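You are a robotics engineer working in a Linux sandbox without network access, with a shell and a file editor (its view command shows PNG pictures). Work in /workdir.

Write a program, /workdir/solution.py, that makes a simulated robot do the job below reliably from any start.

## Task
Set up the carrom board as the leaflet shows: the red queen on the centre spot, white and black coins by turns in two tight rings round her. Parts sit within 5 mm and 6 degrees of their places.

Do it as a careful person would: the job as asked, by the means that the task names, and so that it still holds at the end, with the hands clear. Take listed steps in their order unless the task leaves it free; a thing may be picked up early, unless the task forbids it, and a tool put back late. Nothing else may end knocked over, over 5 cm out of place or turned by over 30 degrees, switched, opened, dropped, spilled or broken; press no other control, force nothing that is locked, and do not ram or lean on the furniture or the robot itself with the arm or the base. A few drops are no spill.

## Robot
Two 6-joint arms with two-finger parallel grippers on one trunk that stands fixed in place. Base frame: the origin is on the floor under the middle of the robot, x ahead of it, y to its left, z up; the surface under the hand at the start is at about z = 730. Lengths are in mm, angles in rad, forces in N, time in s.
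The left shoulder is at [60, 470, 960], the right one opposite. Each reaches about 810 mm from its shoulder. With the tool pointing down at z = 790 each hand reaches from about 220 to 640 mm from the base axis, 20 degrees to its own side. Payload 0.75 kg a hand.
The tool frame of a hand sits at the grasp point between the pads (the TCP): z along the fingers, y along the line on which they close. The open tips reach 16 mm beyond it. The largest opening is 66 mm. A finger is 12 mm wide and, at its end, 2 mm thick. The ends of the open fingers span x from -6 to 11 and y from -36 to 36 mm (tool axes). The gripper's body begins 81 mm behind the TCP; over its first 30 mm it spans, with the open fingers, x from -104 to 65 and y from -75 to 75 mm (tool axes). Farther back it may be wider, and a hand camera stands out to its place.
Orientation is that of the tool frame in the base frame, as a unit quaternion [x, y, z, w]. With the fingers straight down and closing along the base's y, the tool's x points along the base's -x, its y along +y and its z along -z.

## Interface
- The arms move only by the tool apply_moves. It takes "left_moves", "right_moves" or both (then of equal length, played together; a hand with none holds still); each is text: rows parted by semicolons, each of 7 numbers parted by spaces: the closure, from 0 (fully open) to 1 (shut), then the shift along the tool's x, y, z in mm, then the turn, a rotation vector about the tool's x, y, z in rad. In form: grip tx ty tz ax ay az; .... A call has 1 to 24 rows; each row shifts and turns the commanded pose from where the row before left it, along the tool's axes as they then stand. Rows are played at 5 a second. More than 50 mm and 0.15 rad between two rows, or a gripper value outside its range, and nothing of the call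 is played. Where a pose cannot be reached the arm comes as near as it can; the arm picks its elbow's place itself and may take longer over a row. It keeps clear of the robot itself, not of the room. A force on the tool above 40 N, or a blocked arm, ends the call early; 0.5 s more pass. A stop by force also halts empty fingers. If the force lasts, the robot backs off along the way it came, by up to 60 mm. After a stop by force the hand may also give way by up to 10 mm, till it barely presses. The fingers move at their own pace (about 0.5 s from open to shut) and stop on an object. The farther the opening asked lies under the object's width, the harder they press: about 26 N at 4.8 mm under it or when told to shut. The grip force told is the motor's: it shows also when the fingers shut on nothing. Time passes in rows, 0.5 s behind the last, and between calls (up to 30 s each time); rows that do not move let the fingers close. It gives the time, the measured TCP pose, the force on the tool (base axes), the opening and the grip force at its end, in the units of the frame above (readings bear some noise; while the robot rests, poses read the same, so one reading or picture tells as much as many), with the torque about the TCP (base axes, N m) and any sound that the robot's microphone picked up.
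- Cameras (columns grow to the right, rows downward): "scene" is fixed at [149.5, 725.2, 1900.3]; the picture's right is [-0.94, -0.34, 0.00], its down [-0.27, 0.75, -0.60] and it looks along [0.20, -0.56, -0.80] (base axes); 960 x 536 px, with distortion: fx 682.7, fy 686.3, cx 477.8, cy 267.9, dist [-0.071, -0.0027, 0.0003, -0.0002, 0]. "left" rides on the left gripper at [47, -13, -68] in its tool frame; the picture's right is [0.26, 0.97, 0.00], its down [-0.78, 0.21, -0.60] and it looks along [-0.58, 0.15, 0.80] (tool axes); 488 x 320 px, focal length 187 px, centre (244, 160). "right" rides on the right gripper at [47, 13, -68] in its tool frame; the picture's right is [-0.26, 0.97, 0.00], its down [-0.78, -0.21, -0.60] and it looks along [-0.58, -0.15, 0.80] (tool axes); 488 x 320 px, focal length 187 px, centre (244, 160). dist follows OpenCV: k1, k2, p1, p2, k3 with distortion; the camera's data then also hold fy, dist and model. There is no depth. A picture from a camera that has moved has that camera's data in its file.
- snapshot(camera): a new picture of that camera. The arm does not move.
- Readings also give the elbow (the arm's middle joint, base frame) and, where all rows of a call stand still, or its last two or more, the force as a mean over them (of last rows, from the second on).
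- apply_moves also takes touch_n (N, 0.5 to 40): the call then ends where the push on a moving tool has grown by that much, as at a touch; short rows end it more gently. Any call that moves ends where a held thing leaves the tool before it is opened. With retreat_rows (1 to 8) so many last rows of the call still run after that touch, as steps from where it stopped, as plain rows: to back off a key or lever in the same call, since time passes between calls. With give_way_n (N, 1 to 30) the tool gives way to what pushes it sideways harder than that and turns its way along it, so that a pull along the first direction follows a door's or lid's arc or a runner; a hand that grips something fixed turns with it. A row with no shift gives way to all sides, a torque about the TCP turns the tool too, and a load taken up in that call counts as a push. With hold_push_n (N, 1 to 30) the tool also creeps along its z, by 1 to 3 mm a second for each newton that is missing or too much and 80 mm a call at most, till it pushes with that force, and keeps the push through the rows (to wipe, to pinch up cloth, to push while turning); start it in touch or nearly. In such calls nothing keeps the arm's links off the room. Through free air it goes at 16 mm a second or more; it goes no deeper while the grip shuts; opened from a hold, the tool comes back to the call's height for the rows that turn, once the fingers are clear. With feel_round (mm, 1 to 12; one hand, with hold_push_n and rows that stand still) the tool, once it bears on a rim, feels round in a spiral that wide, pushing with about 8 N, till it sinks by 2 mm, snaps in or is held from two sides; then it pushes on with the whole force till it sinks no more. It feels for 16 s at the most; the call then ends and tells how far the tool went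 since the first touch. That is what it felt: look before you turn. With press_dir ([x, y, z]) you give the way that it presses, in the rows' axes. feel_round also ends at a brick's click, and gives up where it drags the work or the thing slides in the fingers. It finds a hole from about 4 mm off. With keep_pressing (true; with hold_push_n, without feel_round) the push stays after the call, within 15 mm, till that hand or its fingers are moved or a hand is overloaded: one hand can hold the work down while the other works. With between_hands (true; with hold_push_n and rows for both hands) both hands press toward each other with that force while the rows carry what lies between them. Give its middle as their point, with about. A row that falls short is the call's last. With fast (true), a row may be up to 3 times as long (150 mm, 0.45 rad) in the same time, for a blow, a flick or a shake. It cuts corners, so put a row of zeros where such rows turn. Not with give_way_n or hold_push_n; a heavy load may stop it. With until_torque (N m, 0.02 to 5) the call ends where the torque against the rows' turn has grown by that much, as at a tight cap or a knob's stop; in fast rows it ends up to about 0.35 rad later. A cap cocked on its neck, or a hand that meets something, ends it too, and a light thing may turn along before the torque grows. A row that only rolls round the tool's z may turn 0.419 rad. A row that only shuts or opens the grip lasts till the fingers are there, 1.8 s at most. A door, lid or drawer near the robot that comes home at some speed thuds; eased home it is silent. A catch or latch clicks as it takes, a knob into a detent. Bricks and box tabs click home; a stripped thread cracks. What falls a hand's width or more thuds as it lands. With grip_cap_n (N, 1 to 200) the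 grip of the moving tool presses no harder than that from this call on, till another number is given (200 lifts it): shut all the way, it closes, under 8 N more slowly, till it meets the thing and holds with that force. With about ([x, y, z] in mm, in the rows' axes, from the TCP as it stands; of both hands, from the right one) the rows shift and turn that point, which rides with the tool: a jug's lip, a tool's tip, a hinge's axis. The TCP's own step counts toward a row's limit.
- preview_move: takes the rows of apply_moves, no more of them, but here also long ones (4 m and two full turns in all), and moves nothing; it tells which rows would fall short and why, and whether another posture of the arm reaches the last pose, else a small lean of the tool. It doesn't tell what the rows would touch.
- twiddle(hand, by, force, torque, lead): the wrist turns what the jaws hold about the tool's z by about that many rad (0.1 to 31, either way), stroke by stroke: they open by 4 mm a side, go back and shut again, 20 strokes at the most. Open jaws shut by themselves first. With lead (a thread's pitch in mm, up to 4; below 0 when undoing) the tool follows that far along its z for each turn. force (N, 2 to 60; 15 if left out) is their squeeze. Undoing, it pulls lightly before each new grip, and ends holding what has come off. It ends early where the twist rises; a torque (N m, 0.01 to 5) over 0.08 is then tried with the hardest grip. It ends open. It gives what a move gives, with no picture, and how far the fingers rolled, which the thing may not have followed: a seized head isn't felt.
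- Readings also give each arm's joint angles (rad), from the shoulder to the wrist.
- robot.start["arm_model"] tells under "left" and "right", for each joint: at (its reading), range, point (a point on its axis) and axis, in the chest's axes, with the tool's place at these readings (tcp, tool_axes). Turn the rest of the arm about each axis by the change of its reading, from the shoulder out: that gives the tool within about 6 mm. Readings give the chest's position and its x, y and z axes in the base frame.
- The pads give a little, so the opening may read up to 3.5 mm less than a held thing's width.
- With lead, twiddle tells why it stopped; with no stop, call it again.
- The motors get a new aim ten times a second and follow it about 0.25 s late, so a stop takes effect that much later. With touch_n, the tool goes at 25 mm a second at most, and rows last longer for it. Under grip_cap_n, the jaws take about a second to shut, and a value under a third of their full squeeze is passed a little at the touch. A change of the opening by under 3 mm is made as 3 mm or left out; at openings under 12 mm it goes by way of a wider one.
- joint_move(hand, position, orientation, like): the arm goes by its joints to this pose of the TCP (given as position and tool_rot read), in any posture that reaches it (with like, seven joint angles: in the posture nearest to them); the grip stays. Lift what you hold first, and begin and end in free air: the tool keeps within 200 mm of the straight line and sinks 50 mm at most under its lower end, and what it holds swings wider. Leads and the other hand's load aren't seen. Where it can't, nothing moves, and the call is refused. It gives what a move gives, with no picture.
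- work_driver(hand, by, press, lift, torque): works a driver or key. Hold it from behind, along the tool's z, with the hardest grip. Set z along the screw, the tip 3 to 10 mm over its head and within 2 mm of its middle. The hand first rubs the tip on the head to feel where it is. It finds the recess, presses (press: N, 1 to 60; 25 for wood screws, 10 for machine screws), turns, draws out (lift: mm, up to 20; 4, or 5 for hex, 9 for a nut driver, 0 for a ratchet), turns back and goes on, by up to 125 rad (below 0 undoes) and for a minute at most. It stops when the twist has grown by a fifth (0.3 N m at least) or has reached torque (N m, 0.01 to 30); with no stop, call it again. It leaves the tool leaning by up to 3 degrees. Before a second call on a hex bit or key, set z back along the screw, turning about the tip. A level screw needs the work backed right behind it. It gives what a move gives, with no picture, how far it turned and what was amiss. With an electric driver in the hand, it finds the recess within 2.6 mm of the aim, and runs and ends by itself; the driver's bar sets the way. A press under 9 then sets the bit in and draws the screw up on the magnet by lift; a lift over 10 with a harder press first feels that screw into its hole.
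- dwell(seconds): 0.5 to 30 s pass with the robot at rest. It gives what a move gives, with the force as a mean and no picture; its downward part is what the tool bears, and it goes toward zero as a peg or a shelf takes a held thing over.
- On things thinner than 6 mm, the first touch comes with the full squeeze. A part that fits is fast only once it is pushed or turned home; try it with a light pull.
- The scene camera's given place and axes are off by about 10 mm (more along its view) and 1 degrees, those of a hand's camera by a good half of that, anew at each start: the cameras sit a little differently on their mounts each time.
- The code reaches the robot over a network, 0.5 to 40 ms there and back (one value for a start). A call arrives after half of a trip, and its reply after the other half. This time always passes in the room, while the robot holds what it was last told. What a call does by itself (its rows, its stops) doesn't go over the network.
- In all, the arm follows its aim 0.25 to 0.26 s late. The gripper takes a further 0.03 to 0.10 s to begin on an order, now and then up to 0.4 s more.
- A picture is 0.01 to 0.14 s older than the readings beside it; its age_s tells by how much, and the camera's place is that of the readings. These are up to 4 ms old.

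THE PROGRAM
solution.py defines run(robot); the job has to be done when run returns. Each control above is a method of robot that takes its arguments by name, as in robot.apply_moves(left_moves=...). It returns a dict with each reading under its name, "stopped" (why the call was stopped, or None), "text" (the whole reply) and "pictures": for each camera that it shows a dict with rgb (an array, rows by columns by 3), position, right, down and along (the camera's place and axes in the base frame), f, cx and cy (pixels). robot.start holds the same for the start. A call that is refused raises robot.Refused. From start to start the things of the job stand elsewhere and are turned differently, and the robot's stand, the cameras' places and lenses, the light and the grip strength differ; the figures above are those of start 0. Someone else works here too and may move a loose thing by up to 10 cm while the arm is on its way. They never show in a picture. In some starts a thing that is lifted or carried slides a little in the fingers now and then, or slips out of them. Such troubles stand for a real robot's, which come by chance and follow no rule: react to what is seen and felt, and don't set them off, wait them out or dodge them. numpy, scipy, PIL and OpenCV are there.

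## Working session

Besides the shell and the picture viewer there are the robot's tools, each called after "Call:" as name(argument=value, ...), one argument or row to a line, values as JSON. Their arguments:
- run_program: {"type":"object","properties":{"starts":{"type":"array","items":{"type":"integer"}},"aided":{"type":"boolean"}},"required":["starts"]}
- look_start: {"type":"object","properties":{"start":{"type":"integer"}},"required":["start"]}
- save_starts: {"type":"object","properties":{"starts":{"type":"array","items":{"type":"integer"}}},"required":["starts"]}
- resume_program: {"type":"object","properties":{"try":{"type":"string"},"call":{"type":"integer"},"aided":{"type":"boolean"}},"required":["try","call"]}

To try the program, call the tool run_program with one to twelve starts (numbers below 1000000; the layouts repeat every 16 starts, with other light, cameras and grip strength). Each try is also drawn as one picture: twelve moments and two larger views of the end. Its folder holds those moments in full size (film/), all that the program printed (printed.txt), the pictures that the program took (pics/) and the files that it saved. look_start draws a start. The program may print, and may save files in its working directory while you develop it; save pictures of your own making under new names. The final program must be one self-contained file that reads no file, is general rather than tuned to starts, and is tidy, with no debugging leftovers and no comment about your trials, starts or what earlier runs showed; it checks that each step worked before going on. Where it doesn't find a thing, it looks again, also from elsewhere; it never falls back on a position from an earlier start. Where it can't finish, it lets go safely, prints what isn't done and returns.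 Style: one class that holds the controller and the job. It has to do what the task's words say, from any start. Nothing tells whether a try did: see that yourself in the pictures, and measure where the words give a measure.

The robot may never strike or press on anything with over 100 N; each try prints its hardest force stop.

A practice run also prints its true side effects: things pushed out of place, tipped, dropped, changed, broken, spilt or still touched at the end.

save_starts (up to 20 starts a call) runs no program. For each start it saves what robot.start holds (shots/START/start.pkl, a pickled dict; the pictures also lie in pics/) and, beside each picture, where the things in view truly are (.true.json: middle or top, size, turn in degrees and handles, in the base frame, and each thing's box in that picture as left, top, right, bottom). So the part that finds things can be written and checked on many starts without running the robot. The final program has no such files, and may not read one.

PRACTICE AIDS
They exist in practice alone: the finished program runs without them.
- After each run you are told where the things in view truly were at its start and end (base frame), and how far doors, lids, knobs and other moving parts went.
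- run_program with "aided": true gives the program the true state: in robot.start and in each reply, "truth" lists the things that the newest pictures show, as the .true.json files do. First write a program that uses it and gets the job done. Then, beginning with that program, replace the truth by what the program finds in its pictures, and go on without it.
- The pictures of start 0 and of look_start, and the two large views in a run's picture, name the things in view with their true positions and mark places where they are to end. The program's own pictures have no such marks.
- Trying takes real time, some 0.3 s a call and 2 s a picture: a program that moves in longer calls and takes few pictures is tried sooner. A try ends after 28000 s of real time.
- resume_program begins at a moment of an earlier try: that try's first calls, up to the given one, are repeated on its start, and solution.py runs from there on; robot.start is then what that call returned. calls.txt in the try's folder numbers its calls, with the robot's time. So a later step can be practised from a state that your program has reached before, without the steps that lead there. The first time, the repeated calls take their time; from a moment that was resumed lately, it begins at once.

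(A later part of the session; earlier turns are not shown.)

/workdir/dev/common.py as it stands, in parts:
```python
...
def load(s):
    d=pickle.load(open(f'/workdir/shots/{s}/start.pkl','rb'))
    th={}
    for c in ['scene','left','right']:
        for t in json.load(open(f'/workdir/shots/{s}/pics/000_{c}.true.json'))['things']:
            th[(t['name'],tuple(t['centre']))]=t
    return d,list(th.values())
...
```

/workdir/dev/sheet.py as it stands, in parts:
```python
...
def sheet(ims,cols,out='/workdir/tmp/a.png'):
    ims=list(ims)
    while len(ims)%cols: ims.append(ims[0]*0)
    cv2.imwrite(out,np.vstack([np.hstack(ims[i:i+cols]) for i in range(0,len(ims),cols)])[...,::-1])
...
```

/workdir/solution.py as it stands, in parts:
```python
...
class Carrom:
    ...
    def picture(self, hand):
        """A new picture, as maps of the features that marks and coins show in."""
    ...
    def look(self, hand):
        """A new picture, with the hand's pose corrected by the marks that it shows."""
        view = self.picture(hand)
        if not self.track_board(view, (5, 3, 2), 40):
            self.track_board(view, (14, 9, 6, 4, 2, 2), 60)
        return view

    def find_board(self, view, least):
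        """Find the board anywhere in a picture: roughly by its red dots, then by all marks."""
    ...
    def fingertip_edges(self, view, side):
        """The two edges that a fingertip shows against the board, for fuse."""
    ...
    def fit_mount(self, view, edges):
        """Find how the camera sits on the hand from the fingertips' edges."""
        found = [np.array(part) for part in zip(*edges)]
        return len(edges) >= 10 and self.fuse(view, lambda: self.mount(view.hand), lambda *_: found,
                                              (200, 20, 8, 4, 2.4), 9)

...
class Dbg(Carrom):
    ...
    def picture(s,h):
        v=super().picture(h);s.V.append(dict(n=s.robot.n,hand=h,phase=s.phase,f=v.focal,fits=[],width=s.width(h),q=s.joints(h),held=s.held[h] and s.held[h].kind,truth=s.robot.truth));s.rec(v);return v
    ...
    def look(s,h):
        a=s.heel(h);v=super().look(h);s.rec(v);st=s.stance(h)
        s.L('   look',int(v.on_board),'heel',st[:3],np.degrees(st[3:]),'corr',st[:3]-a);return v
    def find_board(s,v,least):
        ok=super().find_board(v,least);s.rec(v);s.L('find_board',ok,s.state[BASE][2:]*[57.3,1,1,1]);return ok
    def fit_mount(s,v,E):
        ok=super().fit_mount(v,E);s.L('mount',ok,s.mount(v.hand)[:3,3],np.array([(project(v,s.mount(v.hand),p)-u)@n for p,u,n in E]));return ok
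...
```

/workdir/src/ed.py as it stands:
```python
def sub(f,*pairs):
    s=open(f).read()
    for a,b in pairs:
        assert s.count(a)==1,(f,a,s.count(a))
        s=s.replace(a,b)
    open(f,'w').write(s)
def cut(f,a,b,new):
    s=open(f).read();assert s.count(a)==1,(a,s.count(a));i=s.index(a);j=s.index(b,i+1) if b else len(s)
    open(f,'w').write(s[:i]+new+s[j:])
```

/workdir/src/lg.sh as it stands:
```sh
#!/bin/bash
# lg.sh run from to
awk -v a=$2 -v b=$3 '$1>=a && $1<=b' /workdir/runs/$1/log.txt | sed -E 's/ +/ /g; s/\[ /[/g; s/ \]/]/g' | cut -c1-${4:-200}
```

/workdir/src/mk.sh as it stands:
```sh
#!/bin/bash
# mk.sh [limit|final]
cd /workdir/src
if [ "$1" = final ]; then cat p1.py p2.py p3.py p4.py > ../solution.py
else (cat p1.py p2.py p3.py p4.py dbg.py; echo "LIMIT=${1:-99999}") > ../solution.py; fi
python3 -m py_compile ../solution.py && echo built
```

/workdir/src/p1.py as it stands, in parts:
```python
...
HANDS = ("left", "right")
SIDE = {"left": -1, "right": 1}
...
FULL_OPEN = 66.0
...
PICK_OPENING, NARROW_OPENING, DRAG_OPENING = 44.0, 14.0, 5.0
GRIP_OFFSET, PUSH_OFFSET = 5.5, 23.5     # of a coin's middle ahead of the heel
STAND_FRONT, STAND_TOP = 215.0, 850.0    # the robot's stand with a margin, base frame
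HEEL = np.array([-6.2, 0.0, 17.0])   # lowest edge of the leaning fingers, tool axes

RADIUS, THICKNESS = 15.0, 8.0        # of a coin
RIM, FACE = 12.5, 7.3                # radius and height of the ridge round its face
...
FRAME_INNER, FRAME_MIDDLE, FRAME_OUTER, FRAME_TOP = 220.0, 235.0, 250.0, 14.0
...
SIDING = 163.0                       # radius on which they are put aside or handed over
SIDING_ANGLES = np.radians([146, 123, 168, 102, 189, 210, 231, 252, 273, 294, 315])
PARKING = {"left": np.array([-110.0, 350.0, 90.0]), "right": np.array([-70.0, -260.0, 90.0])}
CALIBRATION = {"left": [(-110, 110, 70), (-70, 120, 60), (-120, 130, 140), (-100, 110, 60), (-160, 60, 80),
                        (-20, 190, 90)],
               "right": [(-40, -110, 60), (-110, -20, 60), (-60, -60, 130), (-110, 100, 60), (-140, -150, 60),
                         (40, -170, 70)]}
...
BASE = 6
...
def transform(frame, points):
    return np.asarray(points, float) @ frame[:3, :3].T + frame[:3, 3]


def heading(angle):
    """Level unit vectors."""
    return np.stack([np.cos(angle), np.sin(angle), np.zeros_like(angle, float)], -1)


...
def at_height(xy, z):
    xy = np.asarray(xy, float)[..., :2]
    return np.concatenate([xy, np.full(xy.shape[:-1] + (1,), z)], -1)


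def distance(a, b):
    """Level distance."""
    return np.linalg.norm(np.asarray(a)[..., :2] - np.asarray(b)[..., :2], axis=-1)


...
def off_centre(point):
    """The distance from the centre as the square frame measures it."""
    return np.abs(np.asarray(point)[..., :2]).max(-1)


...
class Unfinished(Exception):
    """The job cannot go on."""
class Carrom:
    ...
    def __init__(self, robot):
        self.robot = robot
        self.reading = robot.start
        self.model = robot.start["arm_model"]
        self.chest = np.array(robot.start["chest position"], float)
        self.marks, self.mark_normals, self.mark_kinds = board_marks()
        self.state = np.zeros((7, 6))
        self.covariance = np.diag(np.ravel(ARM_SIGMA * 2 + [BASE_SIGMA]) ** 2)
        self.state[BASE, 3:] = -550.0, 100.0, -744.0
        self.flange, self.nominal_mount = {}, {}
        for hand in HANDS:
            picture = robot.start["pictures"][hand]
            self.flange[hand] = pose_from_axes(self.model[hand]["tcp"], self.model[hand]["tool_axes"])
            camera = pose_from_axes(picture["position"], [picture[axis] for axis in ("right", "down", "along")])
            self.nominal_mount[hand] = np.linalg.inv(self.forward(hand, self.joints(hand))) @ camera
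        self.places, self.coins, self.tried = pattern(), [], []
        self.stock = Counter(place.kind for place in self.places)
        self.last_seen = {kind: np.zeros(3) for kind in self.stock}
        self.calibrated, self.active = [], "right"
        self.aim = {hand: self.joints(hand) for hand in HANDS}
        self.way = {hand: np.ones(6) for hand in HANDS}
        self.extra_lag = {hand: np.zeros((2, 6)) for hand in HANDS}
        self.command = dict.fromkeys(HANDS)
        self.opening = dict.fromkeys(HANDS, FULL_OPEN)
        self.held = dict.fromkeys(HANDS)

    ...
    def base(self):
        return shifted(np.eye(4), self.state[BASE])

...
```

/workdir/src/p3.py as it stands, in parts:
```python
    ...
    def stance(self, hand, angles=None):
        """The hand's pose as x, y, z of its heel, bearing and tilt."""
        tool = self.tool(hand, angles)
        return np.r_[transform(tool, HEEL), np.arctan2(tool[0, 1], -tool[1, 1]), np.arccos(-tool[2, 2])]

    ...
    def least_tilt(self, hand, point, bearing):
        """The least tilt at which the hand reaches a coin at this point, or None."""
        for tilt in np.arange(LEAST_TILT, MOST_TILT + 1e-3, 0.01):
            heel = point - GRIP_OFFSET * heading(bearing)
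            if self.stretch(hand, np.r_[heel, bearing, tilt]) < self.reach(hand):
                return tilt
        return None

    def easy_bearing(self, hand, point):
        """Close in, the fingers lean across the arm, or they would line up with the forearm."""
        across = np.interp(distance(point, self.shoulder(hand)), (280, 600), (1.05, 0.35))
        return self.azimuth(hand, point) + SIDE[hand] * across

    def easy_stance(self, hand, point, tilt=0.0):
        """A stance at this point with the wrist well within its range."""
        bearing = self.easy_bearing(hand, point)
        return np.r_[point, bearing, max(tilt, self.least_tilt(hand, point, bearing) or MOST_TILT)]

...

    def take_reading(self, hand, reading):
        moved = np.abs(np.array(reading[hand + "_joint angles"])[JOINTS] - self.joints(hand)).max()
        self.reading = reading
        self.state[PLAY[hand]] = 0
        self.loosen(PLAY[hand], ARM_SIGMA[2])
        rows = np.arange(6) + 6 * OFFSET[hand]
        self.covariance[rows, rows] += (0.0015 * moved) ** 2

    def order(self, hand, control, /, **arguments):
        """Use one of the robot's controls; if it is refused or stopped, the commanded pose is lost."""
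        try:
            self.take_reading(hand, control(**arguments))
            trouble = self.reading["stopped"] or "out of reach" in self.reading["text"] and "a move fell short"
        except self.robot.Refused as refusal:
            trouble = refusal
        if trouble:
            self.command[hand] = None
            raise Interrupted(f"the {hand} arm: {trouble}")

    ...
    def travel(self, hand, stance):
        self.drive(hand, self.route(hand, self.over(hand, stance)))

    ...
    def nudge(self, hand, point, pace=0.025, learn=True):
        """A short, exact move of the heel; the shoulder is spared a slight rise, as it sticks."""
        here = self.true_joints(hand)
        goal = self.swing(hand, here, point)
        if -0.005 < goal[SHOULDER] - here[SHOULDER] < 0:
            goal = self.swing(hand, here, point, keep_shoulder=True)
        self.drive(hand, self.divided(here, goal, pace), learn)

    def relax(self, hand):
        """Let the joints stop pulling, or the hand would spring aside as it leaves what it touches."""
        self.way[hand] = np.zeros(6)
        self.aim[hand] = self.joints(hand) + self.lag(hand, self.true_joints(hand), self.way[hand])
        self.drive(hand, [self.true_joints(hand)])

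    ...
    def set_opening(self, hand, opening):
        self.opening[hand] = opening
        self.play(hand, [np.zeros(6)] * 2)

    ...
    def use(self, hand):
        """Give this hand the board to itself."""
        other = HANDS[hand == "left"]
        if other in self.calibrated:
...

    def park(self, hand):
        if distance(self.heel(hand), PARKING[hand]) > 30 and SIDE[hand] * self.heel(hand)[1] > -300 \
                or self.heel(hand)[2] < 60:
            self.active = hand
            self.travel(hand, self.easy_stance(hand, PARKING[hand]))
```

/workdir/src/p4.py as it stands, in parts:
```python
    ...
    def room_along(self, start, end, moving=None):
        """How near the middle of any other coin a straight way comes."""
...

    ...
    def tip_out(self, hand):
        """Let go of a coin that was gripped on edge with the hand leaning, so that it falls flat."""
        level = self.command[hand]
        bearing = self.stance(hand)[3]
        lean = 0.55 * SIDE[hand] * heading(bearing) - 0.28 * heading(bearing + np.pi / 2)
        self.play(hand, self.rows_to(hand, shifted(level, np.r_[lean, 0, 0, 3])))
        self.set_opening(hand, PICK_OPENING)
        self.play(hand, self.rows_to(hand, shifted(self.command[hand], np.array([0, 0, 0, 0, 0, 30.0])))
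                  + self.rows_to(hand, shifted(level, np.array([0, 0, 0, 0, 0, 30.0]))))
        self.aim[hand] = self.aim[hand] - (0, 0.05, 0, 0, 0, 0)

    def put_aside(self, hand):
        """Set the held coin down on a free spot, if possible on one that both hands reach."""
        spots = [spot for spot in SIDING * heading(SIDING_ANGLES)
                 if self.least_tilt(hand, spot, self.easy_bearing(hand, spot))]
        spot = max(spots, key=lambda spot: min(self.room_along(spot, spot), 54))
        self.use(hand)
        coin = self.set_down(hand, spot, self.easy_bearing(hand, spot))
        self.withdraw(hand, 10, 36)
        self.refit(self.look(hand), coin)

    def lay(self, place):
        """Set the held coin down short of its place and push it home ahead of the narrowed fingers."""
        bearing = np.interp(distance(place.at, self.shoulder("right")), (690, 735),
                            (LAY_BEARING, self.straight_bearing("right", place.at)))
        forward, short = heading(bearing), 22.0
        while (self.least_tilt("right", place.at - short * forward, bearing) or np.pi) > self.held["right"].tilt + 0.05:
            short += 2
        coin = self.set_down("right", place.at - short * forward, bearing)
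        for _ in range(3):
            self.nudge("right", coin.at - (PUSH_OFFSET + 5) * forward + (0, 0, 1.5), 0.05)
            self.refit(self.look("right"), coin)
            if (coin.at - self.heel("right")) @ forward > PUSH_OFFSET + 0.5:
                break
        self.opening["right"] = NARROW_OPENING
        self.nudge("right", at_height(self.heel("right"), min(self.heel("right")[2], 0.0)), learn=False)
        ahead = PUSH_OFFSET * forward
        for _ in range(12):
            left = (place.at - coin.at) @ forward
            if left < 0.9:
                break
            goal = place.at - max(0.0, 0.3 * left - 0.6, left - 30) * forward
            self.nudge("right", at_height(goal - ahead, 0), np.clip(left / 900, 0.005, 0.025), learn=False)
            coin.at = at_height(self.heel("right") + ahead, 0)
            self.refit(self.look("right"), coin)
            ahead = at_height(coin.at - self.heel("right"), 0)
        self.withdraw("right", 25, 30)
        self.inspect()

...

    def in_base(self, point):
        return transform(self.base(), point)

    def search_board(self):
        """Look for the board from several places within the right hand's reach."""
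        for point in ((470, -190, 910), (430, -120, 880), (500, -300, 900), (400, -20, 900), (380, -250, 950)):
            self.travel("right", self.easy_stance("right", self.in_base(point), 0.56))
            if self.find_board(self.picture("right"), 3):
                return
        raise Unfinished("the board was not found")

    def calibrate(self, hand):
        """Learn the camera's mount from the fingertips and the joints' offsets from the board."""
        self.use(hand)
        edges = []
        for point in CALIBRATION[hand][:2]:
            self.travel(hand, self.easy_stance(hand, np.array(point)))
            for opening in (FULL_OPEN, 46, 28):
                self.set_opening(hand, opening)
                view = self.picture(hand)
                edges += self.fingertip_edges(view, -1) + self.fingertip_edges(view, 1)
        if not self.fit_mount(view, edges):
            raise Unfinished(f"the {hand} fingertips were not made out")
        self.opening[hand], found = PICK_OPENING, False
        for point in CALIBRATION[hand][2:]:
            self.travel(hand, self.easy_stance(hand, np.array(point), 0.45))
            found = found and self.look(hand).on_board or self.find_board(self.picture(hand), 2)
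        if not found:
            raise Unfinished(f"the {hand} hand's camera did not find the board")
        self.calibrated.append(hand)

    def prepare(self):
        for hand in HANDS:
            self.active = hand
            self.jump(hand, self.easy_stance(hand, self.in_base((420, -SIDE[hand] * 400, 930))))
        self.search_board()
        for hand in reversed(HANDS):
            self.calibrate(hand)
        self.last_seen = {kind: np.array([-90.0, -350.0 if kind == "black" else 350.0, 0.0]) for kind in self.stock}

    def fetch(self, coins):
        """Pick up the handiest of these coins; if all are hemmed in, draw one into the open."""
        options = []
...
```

View /workdir/tmp/a.png

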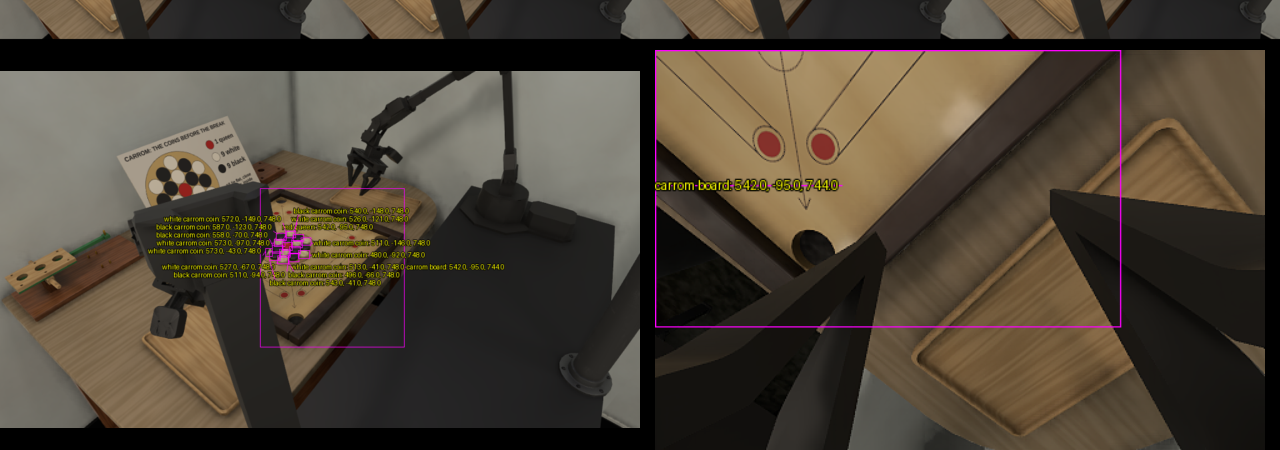

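```bash
cd /workdir && ls; ls shots | head -40 | tr '\n' ' '; ls shots/0 shots/0/pics; python3 -c "
import json;print(json.dumps(json.load(open('shots/0/pics/000_scene.true.json')))[:900])"; ls runs | tr '\n' ' '; cat dev/sheet.py
```

```text
__pycache__
dev
pics
runs
shots
solution.py
src
start0
tmp
0 1 10 11 12 13 14 15 2 3 4 5 6 7 8 9 shots/0:
pics
start.pkl

shots/0/pics:
000_left.json
000_left.png
000_left.true.json
000_right.json
000_right.png
000_right.true.json
000_scene.json
000_scene.png
000_scene.true.json
{"time_s": 0.0, "things": [{"name": "carrom board", "centre": [539.0, -110.0, 744.0], "size": [500.0, 500.0, 28.0], "yaw": -90.0, "tilt": 0, "foot_top_z": [730.0, 758.0], "box": [284, 133, 584, 374]}, {"name": "red queen", "centre": [526.0, 281.0, 740.0], "size": [30.0, 30.0, 8.0], "yaw": -3.0, "tilt": 0, "foot_top_z": [736.0, 744.0], "box": [363, 390, 380, 406]}, {"name": "white carrom coin", "centre": [322.0, 228.0, 740.0], "size": [30.0, 30.0, 8.0], "yaw": -3.0, "tilt": 0, "foot_top_z": [736.0, 744.0], "box": [476, 400, 492, 416]}, {"name": "white carrom coin", "centre": [372.0, 230.0, 740.0], "size": [30.0, 30.0, 8.0], "yaw": -3.0, "tilt": 0, "foot_top_z": [736.0, 744.0], "box": [450, 392, 466, 409]}, {"name": "white carrom coin", "centre": [425.0, 226.0, 740.0], "size": [30.0, 30.0, 8.0], "yaw": -3.0, "tilt": 0, "foot_top_z": [736.0, 744.0], "box": [424, 381, 440, 398]}, {"name": "w
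002_start1 003_start1 004_start1 005_start1 005_start6 006_start1 006_start9 007_start1 008_start1 009_start1 010_start1 010_start2 010_start3 010_start6 011_start1 012_start3 012_start9 013_start3 013_start9 014_start3 014_start9 015_start9 016_start2 016_start6 016_start8 016_start9 017_start16 017_start19 018_start0 018_start1 018_start3 018_start4 018_start6 018_start8 019_start10 019_start4 019_start5 019_start7 020_start10 020_start11 020_start12 020_start13 020_start5 020_start7 import sys,pickle,re,numpy as np,cv2
def sheet(ims,cols,out='/workdir/tmp/a.png'):
    ims=list(ims)
    while len(ims)%cols: ims.append(ims[0]*0)
    cv2.imwrite(out,np.vstack([np.hstack(ims[i:i+cols]) for i in range(0,len(ims),cols)])[...,::-1])
if __name__=='__main__':
    ims=[]
    for f in sys.argv[2:]:
        m,L=pickle.load(open(f'/workdir/runs/{f}/log.pkl','rb'))
        for l in L:
            if l['cam']!='scene' and re.fullmatch(sys.argv[1],l['tag']):
                im=l['pic']['rgb'].copy();cv2.putText(im,l['cam'][0]+' '+l['tag'],(5,312),0,0.6,(0,255,255),2);ims.append(im)
    sheet(ims,4)
```

```bash
cd /workdir && python3 -c "
import cv2,sys
sys.path.insert(0,'dev')
from sheet import sheet
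ims=[]
for k in range(16):
    im=cv2.imread(f'shots/{k}/pics/000_scene.png')[30:290,120:420,::-1]
    im=cv2.resize(im,None,fx=1.3,fy=1.3,interpolation=cv2.INTER_CUBIC);cv2.putText(im,str(k),(5,25),0,0.8,(255,255,0),2);ims.append(im)
sheet(ims,4)"
```

```text
(no output)
```

View /workdir/tmp/a.png

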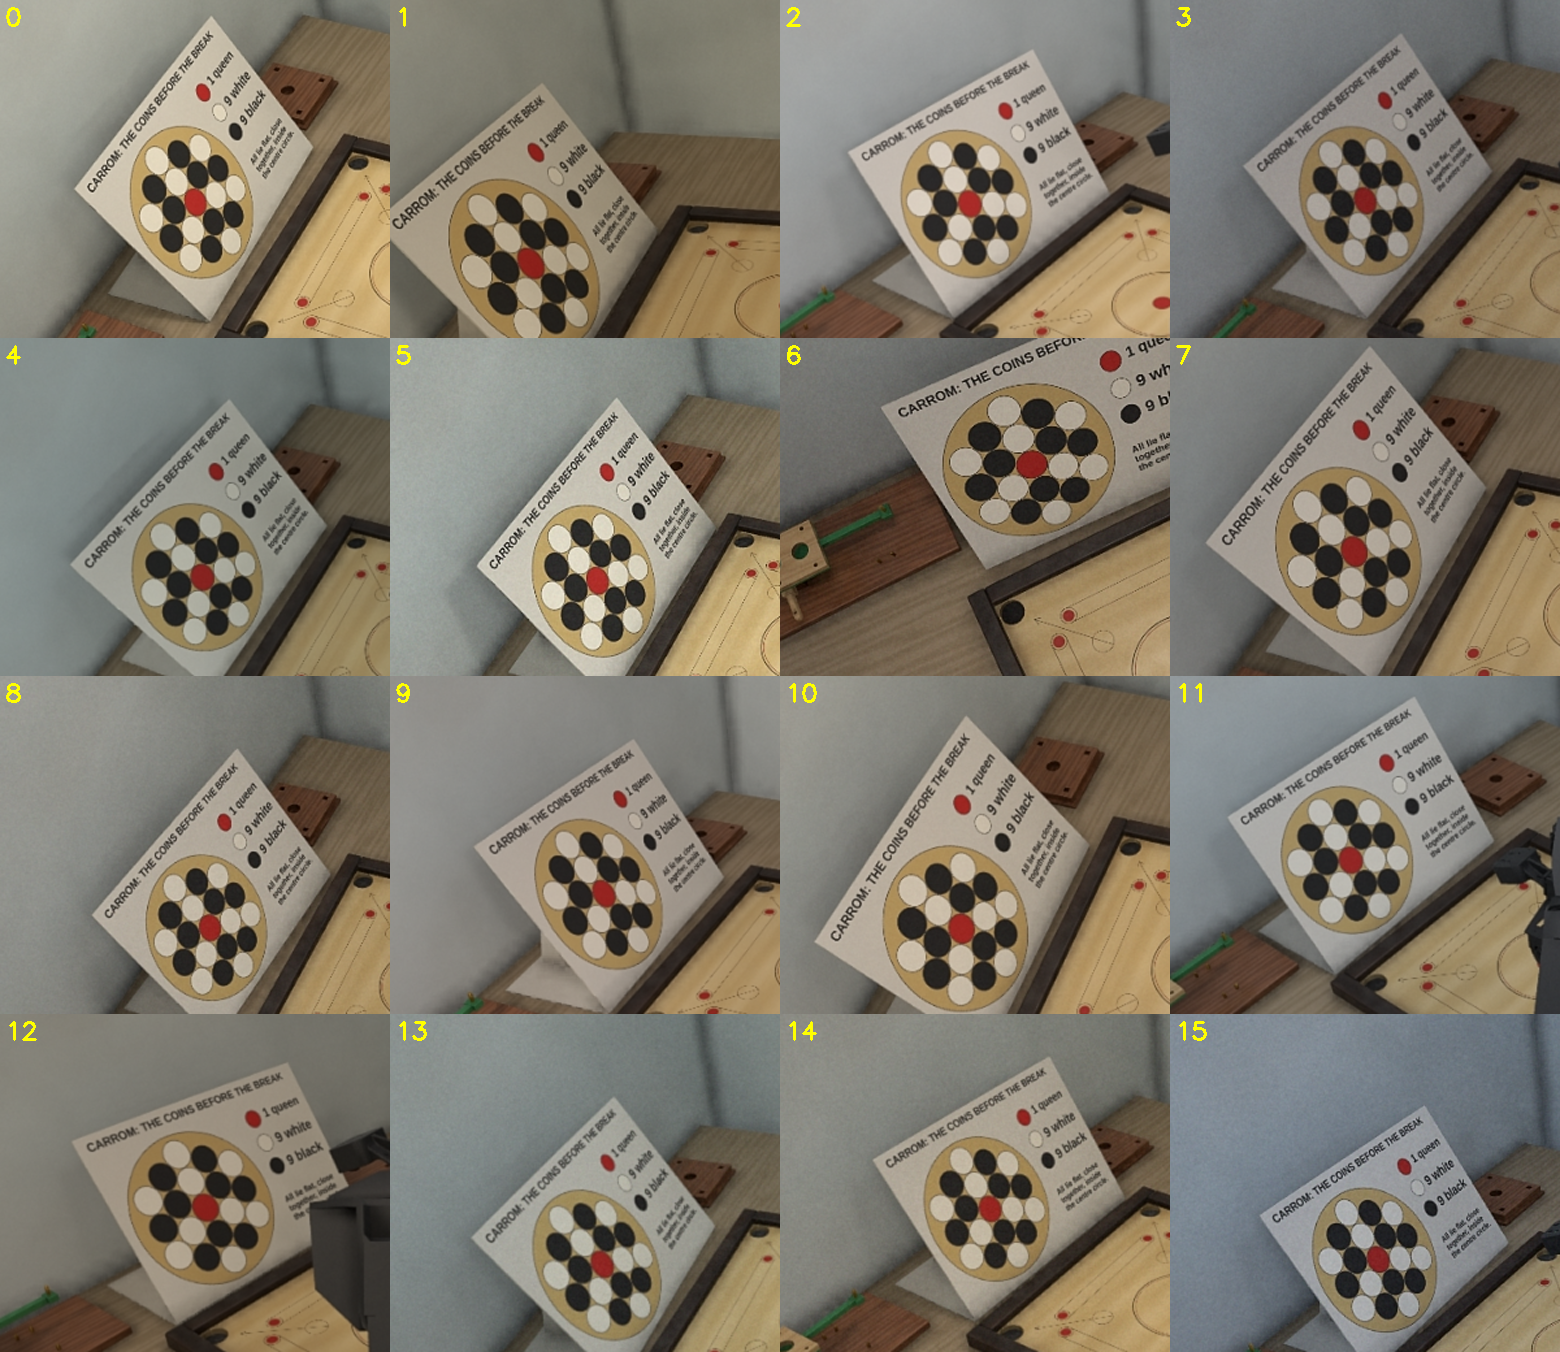

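```bash
cd /workdir/src && cat t15.py ds.py; python3 t15.py 018_start{6,8,0,1,3,4} | cut -c1-600; head -c 600 ../runs/020_start13/calls.txt; sed -n '975,981p' ../runs/020_start13/calls.txt | cut -c1-300
```

```text
exec(open('ds.py').read())
for run in sys.argv[1:]:
    V=views(run);last=None;out=[]
    for k in sorted(V):
        b=[t for t in V[k]['truth'] or [] if t['name']=='carrom board']
        if b:
            c=(*b[0]['centre'][:2],b[0]['yaw'])
            if c!=last: out.append('%d %s%s z%.1f %s'%(k,V[k]['phase'],V[k]['hand'][0],transform(V[k]['tool'],HEEL)[2],[int(x) for x in c]))
            last=c
    print(run,' | '.join(out))
import sys
sys.argv=sys.argv[:1]+sys.argv[1:]
exec(open('/workdir/src/pic.py').read().split("if __name__")[0])
KIND={'white carrom coin':'white','black carrom coin':'black','red queen':'red'}
def truth(v):
    T=v['truth'] or []
    b=[t for t in T if t['name']=='carrom board']
    if not b: return None
    o=np.array(b[0]['centre']);R=turn([0,0,-np.radians(b[0]['yaw']+90)])
    return [(KIND[t['name']],R@(np.array(t['centre'])-o)-(0,0,4),t.get('tilt',0)) for t in T if t['name'] in KIND]
def patch(view,at,half=24,step=0.4):
    s=np.arange(-half,half,step);g=at_height(np.stack(np.meshgrid(s,s),-1)+at[:2],at[2]+7.3)
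    px=project(view,view.camera,g)
    return np.uint8(np.clip(sample(view.image,px)-4,0,255)*(0.4+0.6*sample(view.clear,px))[...,None])
018_start6 4 r z161.6 [590, -82, -90] | 88 layr z-1.4 [592, -79, -90] | 117 layr z-1.6 [593, -79, -90] | 119 layr z-2.0 [593, -78, -90] | 231 layr z-2.8 [594, -78, -90]
018_start8 4 r z158.2 [588, -147, -90] | 205 layr z-0.6 [588, -146, -90] | 241 layr z9.5 [589, -146, -90]
018_start0 4 r z150.2 [539, -110, -90] | 84 layr z-0.2 [540, -110, -90] | 163 layr z-0.5 [540, -109, -90]
018_start1 4 r z161.0 [538, -97, -90] | 214 layr z-2.2 [538, -96, -90] | 337 layr z0.8 [538, -97, -90] | 340 layr z-1.8 [538, -96, -90]
018_start3 4 r z160.7 [538, -97, -90] | 143 layr z-0.3 [538, -96, -90] | 575 asidel z32.1 [539, -96, -90]
018_start4 4 r z162.2 [538, -97, -90] | 315 layr z-1.8 [539, -96, -90] | 533 layr z-2.0 [540, -95, -90]
1 2.0 s joint_move
2 3.8 s joint_move
3 6.1 s apply_moves
4 6.1 s snapshot
5 8.5 s apply_moves
6 9.4 s apply_moves
7 9.4 s snapshot
8 10.6 s apply_moves
9 10.6 s snapshot
10 11.7 s apply_moves
11 11.7 s snapshot
12 13.3 s apply_moves
13 14.4 s apply_moves
14 14.4 s snapshot
15 15.5 s apply_moves
16 15.5 s snapshot
17 16.6 s apply_moves
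18 16.6 s snapshot
19 18.4 s apply_moves
20 18.4 s snapshot
21 20.4 s apply_moves
22 20.4 s snapshot
23 24.1 s apply_moves
24 24.1 s snapshot
25 26.9 s apply_moves
26 26.9 s snapshot
27 28.8 s apply_moves
28 33.0 s apply_moves
29 33.9 s apply_moves
30 33.9 s sna975 1211.9 s apply_moves
976 1211.9 s snapshot
977 1213.2 s apply_moves
978 1213.2 s snapshot
979 1214.4 s apply_moves
980 1214.4 s snapshot
981 1216.8 s apply_moves
```

```bash
cd /workdir/src && ./lg.sh 018_start6 79 92 150 | grep -v seen; ./lg.sh 018_start6 110 120 150 | grep -v seen; cat > t19.py <<'EOF'
import sys,re,numpy as np
for run in sys.argv[1:]:
    L=[re.sub(r' +',' ',l.strip()).replace('[ ','[').replace(' ]',']') for l in open(f'/workdir/runs/{run}/log.txt')]
    ph=None;Z=[];n=0
    for l in L:
        for k in('PICK','LAY','DRAG','ASIDE','STATE'):
            if f' {k} ' in l: ph=k;n=0
        if ph=='LAY' and 'look 1' in l:
            n+=1
            z=float(l.split('[')[1].split(']')[0].split()[2]);t=float(l.split('[')[2].split(']')[0].split()[1])
            if n>2 and z<20: Z.append((z,t))
    Z=np.array(Z);print(run,len(Z),'z pct',np.percentile(Z[:,0],[0,10,50,90,100]).round(1),'tilt',np.percentile(Z[:,1],[0,50,100]))
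EOF
python3 t19.py 020_start{5,7,10,11,12,13} 018_start{6,8,0,1,3,4} 016_start9
```

```text
79 drive r 8 goal [-137. 81.4 12.1] err [1.3 0.3 0.3] dq [-4 -24 0 0 42 0] lag [-1 -49 -5 0 10 6]
79 LAY [30.8 53.3 0.]
80 drive r 22 goal [-6.6 0.8 10.] err [0.5 -0.2 -0.7] dq [-237 171 -331 -1 140 34] lag [2 -11 -6 1 -1 -2]
81 look 1 heel [-5.9 0.7 10.1] [54.5 19.4] corr [0.3 0.1 0.8]
82 drive r 3 goal [-2.6 6.5 0.] err [-0.1 0.6 -0.5] dq [6 20 0 0 -51 0] lag [3 -12 9 -1 -9 4]
83 opening r 44.0 43.6 0.0
84 drive r 3 goal [-16.9 -10.8 1.5] err [-3.4 -2.7 -1.8] dq [-15 -14 0 0 120 0] lag [-3 -50 0 0 -7 -3]
85 look 1 heel [-19.8 -12.8 0.3] [54.6 14.8] corr [0.5 0.7 0.6]
85 coin [-0.3 11.9 0.1] rel [31.3 -1.5 -0.2] sup 1.00
86 drive r 1 goal [-19.8 -12.8 0.] err [1. 0.1 0.2] dq [0 1 0 0 -1 0] lag [0 -8 7 2 -8 -3]
87 drive r 8 goal [4.5 16.4 0.] err [-0.8 -2.1 -1.4] dq [21 18 0 0 -193 0] lag [5 -5 0 0 -5 1]
88 look 0 heel [3.6 14.3 -1.4] [54.4 23.4] corr [0. 0. 0.]
88 coin [17.5 34.5 0.] rel [24.5 0.4 1.4] sup 0.95
89 drive r 4 goal [13.2 28. 0.] err [1. -0.9 -0.9] dq [11 9 0 0 -91 0] lag [6 -7 0 -1 0 3]
90 look 0 heel [14.3 27.1 -0.9] [54.1 27.9] corr [0. 0. 0.]
90 coin [27.6 47.1 0.] rel [24. 0.9 0.9] sup 0.95
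91 drive r 4 goal [16.7 32.2 0.] err [-1. -0.6 -0.8] dq [5 3 0 0 -29 0] lag [5 -8 0 0 -8 1]
92 look 0 heel [15.7 31.5 -0.8] [54.1 29.] corr [0. 0. 0.]
92 coin [29. 51.4 0.] rel [23.9 0.9 0.9] sup 0.98
110 look 1 heel [8.4 -26. 8.8] [55.1 19.3] corr [-1.2 -1.5 -0.1]
111 drive r 3 goal [14.2 -18.7 0.] err [2.5 1.8 0.3] dq [7 20 0 0 -63 0] lag [1 -15 4 1 -7 0]
112 opening r 44.0 43.6 0.0
113 drive r 3 goal [3.6 -35.7 1.5] err [-1.5 0.1 -0.8] dq [-18 -13 0 0 117 0] lag [-4 -54 2 -1 -1 2]
114 look 1 heel [1.6 -35.6 0.3] [55. 16.5] corr [-0.5 -0. -0.4]
114 coin [19.9 -10.9 -0.2] rel [30.7 -0.8 -0.5] sup 0.79
115 drive r 1 goal [1.6 -35.6 0.] err [0.3 -0.1 -0.3] dq [0 1 0 0 -1 0] lag [-1 -9 -1 -1 -4 2]
116 drive r 8 goal [23.5 -5.5 0.] err [-0.4 -0.2 -0.4] dq [28 18 0 0 -189 0] lag [2 -7 -1 -1 -5 2]
117 look 1 heel [22.1 -6. -1.6] [54.8 24.8] corr [-1.1 -0.3 -1.3]
117 coin [36. 13.8 -0.3] rel [24.2 0. 1.3] sup 0.73
118 drive r 4 goal [29.8 3.3 0.] err [-0.8 -1.5 -1.6] dq [8 6 0 0 -66 0] lag [3 -9 -1 1 -12 -2]
119 look 1 heel [27.7 2. -2.] [54.4 27.4] corr [-1.3 0.2 -0.5]
119 coin [41.5 21.3 -0.3] rel [23.7 0. 1.7] sup 0.64
120 drive r 4 goal [31.5 6.1 0.] err [0.3 1. -1.3] dq [3 1 0 0 -29 0] lag [3 -14 4 -8 -7 7]
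020_start5 38 z pct [-1.9 -1.5 -0.6  0.6  2.6] tilt [17.8  18.95 19.9 ]
020_start7 44 z pct [-2.3 -1.7 -0.4  0.9  4.4] tilt [16.6 19.1 20.4]
020_start10 43 z pct [-2.2 -1.7  1.   1.8  2.2] tilt [17.8 19.3 20.3]
020_start11 44 z pct [-2.2 -1.7 -0.6  0.2  0.8] tilt [18.1 19.  19.8]
020_start12 55 z pct [-2.3 -2.1 -1.3  0.3  1.1] tilt [17.  18.7 19.7]
020_start13 48 z pct [-3.4 -2.7 -0.8  1.8  4.6] tilt [17.6  18.95 22.2 ]
018_start6 58 z pct [-3.5 -2.7  0.4  1.3  5. ] tilt [18.  20.3 30.7]
018_start8 48 z pct [-1.  -1.  -0.5  0.6  2.6] tilt [17.9 19.  22.4]
018_start0 51 z pct [-1.9 -1.5 -0.6  0.4  2.6] tilt [17.7 18.9 19.6]
018_start1 49 z pct [-2.2 -2.  -0.8  1.   1.7] tilt [17.6 18.8 19.8]
018_start3 47 z pct [-2.3 -1.7 -0.3  2.1  3.1] tilt [17.9 19.2 20.7]
018_start4 60 z pct [-2.3 -1.8 -0.8  0.5  1.7] tilt [17.4 18.7 19.8]
016_start9 75 z pct [-3.5 -2.6  0.4  2.6  5. ] tilt [17.6 26.2 41.5]
```

```bash
cd /workdir/src && for r in 018_start{6,8,0,1,3,4} 020_start{5,7,10,11,12,13} 016_start9; do echo -n "$r: "; awk '/ LAY /{p=1} / STATE | PICK /{p=0} p&&/look 0/{printf "%s ",$1} END{print ""}' ../runs/$r/log.txt; done; python3 pic.py 018_start6 f 85 88 90 92; grep -h " seen" ../runs/018_start6/log.txt | sed -n 3,4p | cut -c1-200;  ./lg.sh 018_start6 93 96 150
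```

```text
018_start6: 88 90 92 94 96 
018_start8: 
018_start0: 
018_start1: 
018_start3: 
018_start4: 
020_start5: 528 
020_start7: 
020_start10: 
020_start11: 
020_start12: 
020_start13: 
016_start9: 125 127 
56      seen w-30.2,332.2,-9(1.0) w24.2,329.1,-11(1.0) w-77.8,329.5,-11(0.9) w-80.2,388.3,-12(0.9) w-132.0,330.6,-13(0.8) r21.6,391.4,-13(0.7) w-129.1,389.3,-12(0.7) w-182.1,389.7,-12(0.6) w-28.4,390.
99      seen w28.4,52.0,-0(0.7)
93 drive r 3 goal [17.4 33.3 0.] err [-1.5 -0.4 -1.] dq [1 1 0 0 -14 0] lag [4 -9 2 2 -14 -4]
94 look 0 heel [15.9 32.9 -1.] [53.9 29.2] corr [0. 0. 0.]
94 coin [29.2 52.8 0.] rel [23.8 1. 1.] sup 0.98
95 drive r 2 goal [17.6 33.5 -0.1] err [0.3 0.5 0.5] dq [0 0 0 0 -9 0] lag [-2 -15 3 2 -9 -1]
96 look 0 heel [17.8 34. 0.4] [54. 29.9] corr [0. 0. 0.]
96 coin [30.8 54.4 0.1] rel [24.1 1.5 -0.3] sup 0.95
```

View /workdir/tmp/a.png

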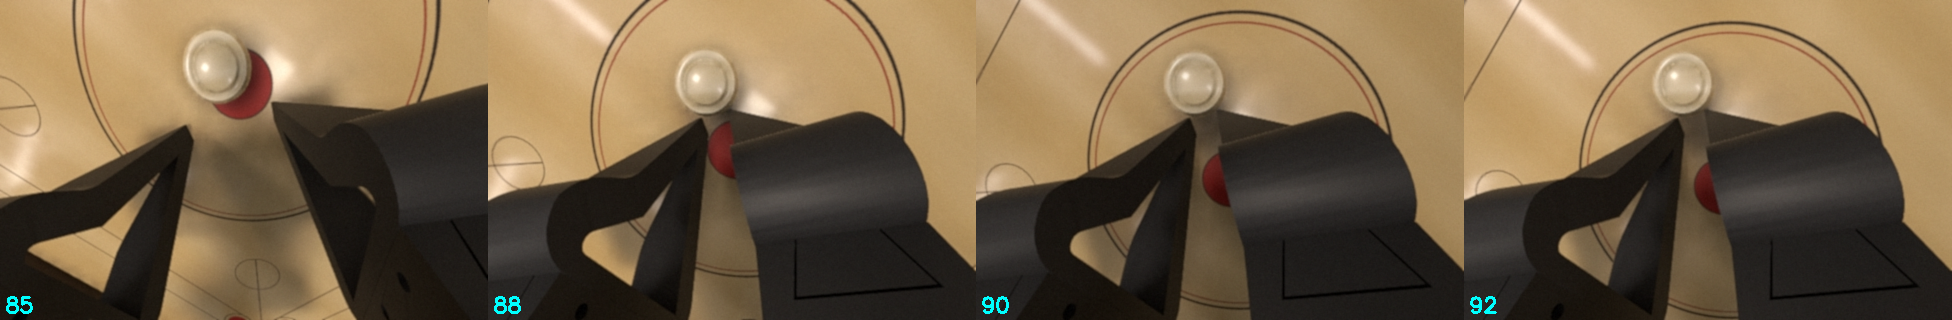

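```bash
cd /workdir/src && for k in 1 2 3 4; do cp p$k.py old/p${k}_020.py; done && cat > e.py <<'EOF'
from ed import *
sub('p3.py',
('''        self.covariance[rows, rows] += (0.0015 * moved) ** 2
''','''        self.covariance[rows, rows] += (0.0015 * moved) ** 2
        heel = self.heel(hand)
        if heel[2] < 1 and off_centre(heel) < FRAME_INNER:    # fingertips that scrape can shift the board
            rows = np.array([3, 4]) + 6 * BASE
            self.covariance[rows, rows] += (12 * moved) ** 2
'''),
('''            trouble = self.reading["stopped"] or "out of reach" in self.reading["text"] and "a move fell short"
''','''            trouble = self.reading["stopped"] or ("out of reach" in self.reading["text"] and "a move fell short")
'''),
('''    def take_reading(self, hand, reading):
''','''    def take_reading(self, hand, reading):
        """Take over the readings after a move, which makes the estimate less sure."""
'''),
)
cut('p3.py','    def park(self, hand):',None,'''    def park(self, hand):
        """Take the hand off the board, unless it is high up beside it already."""
        heel = self.heel(hand)
        beside = SIDE[hand] * heel[1] < -300 or distance(heel, PARKING[hand]) < 30
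        if not beside or heel[2] < 60:
            self.active = hand
            self.travel(hand, self.easy_stance(hand, PARKING[hand]))

''')
sub('p1.py',
('self.calibrated, self.active = [], "right"','self.calibrated, self.active = set(), "right"'),
('''HEEL = np.array([-6.2, 0.0, 17.0])   # lowest edge of the leaning fingers, tool axes
''','''HEEL = np.array([-6.2, 0.0, 17.0])   # lowest edge of the leaning fingers, tool axes
SOLE = 11.2                          # from there to their front edge
'''))
sub('p4.py',
('''        self.opening["right"] = NARROW_OPENING
        self.nudge("right", at_height(self.heel("right"), min(self.heel("right")[2], 0.0)), learn=False)
        ahead = PUSH_OFFSET * forward
''','''        self.opening["right"] = NARROW_OPENING
        self.nudge("right", at_height(self.heel("right"), self.push_height()), learn=False)
        ahead = PUSH_OFFSET * forward
'''),
('''            self.nudge("right", at_height(goal - ahead, 0), np.clip(left / 900, 0.005, 0.025), learn=False)
''','''            self.nudge("right", at_height(goal - ahead, self.push_height()),
                       np.clip(left / 900, 0.005, 0.025), learn=False)
'''),
('''    def lay(self, place):''','''    def push_height(self):
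        """The height of the heel that keeps it off the board but the fingers' front edge on a coin's side."""
        return max(0.0, 0.7 * THICKNESS - SOLE * np.sin(self.stance("right")[4]))

    def lay(self, place):'''),
('''        spots = [spot for spot in SIDING * heading(SIDING_ANGLES)
                 if self.least_tilt(hand, spot, self.easy_bearing(hand, spot))]
        spot = max(spots, key=lambda spot: min(self.room_along(spot, spot), 54))
''','''        def merit(spot):
            in_reach = self.least_tilt(hand, spot, self.easy_bearing(hand, spot)) is not None
            return in_reach, min(self.room_along(spot, spot), 54)

        spot = max(SIDING * heading(SIDING_ANGLES), key=merit)
'''),
('''        self.aim[hand] = self.aim[hand] - (0, 0.05, 0, 0, 0, 0)
''','''        self.relax(hand)
'''),
('''    def in_base(self, point):
        return transform(self.base(), point)

''','''    def from_base(self, point):
        return transform(self.base(), point)

'''),
('self.in_base(point), 0.56','self.from_base(point), 0.56'),
('self.in_base((420,','self.from_base((420,'),
)
cut('p4.py','    def calibrate(','    def prepare(','''    def learn_mount(self, hand):
        """Learn how the camera sits on the hand from the fingertips, seen against the board."""
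        edges = []
        for count, point in enumerate(CALIBRATION[hand]):
            self.travel(hand, self.easy_stance(hand, np.array(point)))
            for opening in (FULL_OPEN, 46, 28):
                self.set_opening(hand, opening)
                view = self.picture(hand)
                edges += self.fingertip_edges(view, -1) + self.fingertip_edges(view, 1)
            if count and self.fit_mount(view, edges):
                return
        raise Unfinished(f"the {hand} fingertips were not made out")

    def learn_offsets(self, hand):
        """Learn the joints' offsets from looks at the board in different postures."""
        self.opening[hand], found = PICK_OPENING, False
        for count, point in enumerate(CALIBRATION[hand][2:] + CALIBRATION[hand]):
            self.travel(hand, self.easy_stance(hand, np.array(point), 0.45))
            found = (found and self.look(hand).on_board) or self.find_board(self.picture(hand), 2)
            if found and count >= 3:
                return
        raise Unfinished(f"the {hand} hand's camera did not find the board")

''')
sub('p4.py',('''        for hand in reversed(HANDS):
            self.calibrate(hand)
        self.last_seen = {kind: np.array([-90.0, -350.0 if kind == "black" else 350.0, 0.0]) for kind in self.stock}
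''','''        for hand in reversed(HANDS):
            self.use(hand)
            self.learn_mount(hand)
            self.learn_offsets(hand)
            self.calibrated.add(hand)
'''))
sub('p1.py',('''        self.last_seen = {kind: np.zeros(3) for kind in self.stock}
''','''        self.last_seen = {kind: np.array([-90.0, -350.0 if kind == "black" else 350.0, 0.0]) for kind in self.stock}
'''))
EOF
python3 e.py; ./mk.sh final; awk 'length>120{print FILENAME": "FNR": "length}' p[1-4].py; python3 -m pyflakes ../solution.py 2>&1 | head; for w in $(grep -oE "^[A-Z_, ]+ =" p1.py | tr -d '=,'); do c=$(grep -cw $w ../solution.py); [ $c -lt 2 ] && echo unused $w; done; for w in $(grep -oE "def \w+" ../solution.py | cut -c5-); do c=$(grep -cw $w ../solution.py); [ $c -lt 2 ] && echo unused $w; done
```

```text
built
p2.py: 241: 123
p2.py: 278: 121
p2.py: 290: 124
p4.py: 39: 122
p4.py: 95: 121
p4.py: 99: 122
python3.13: No module named pyflakes
unused __init__
unused run
```

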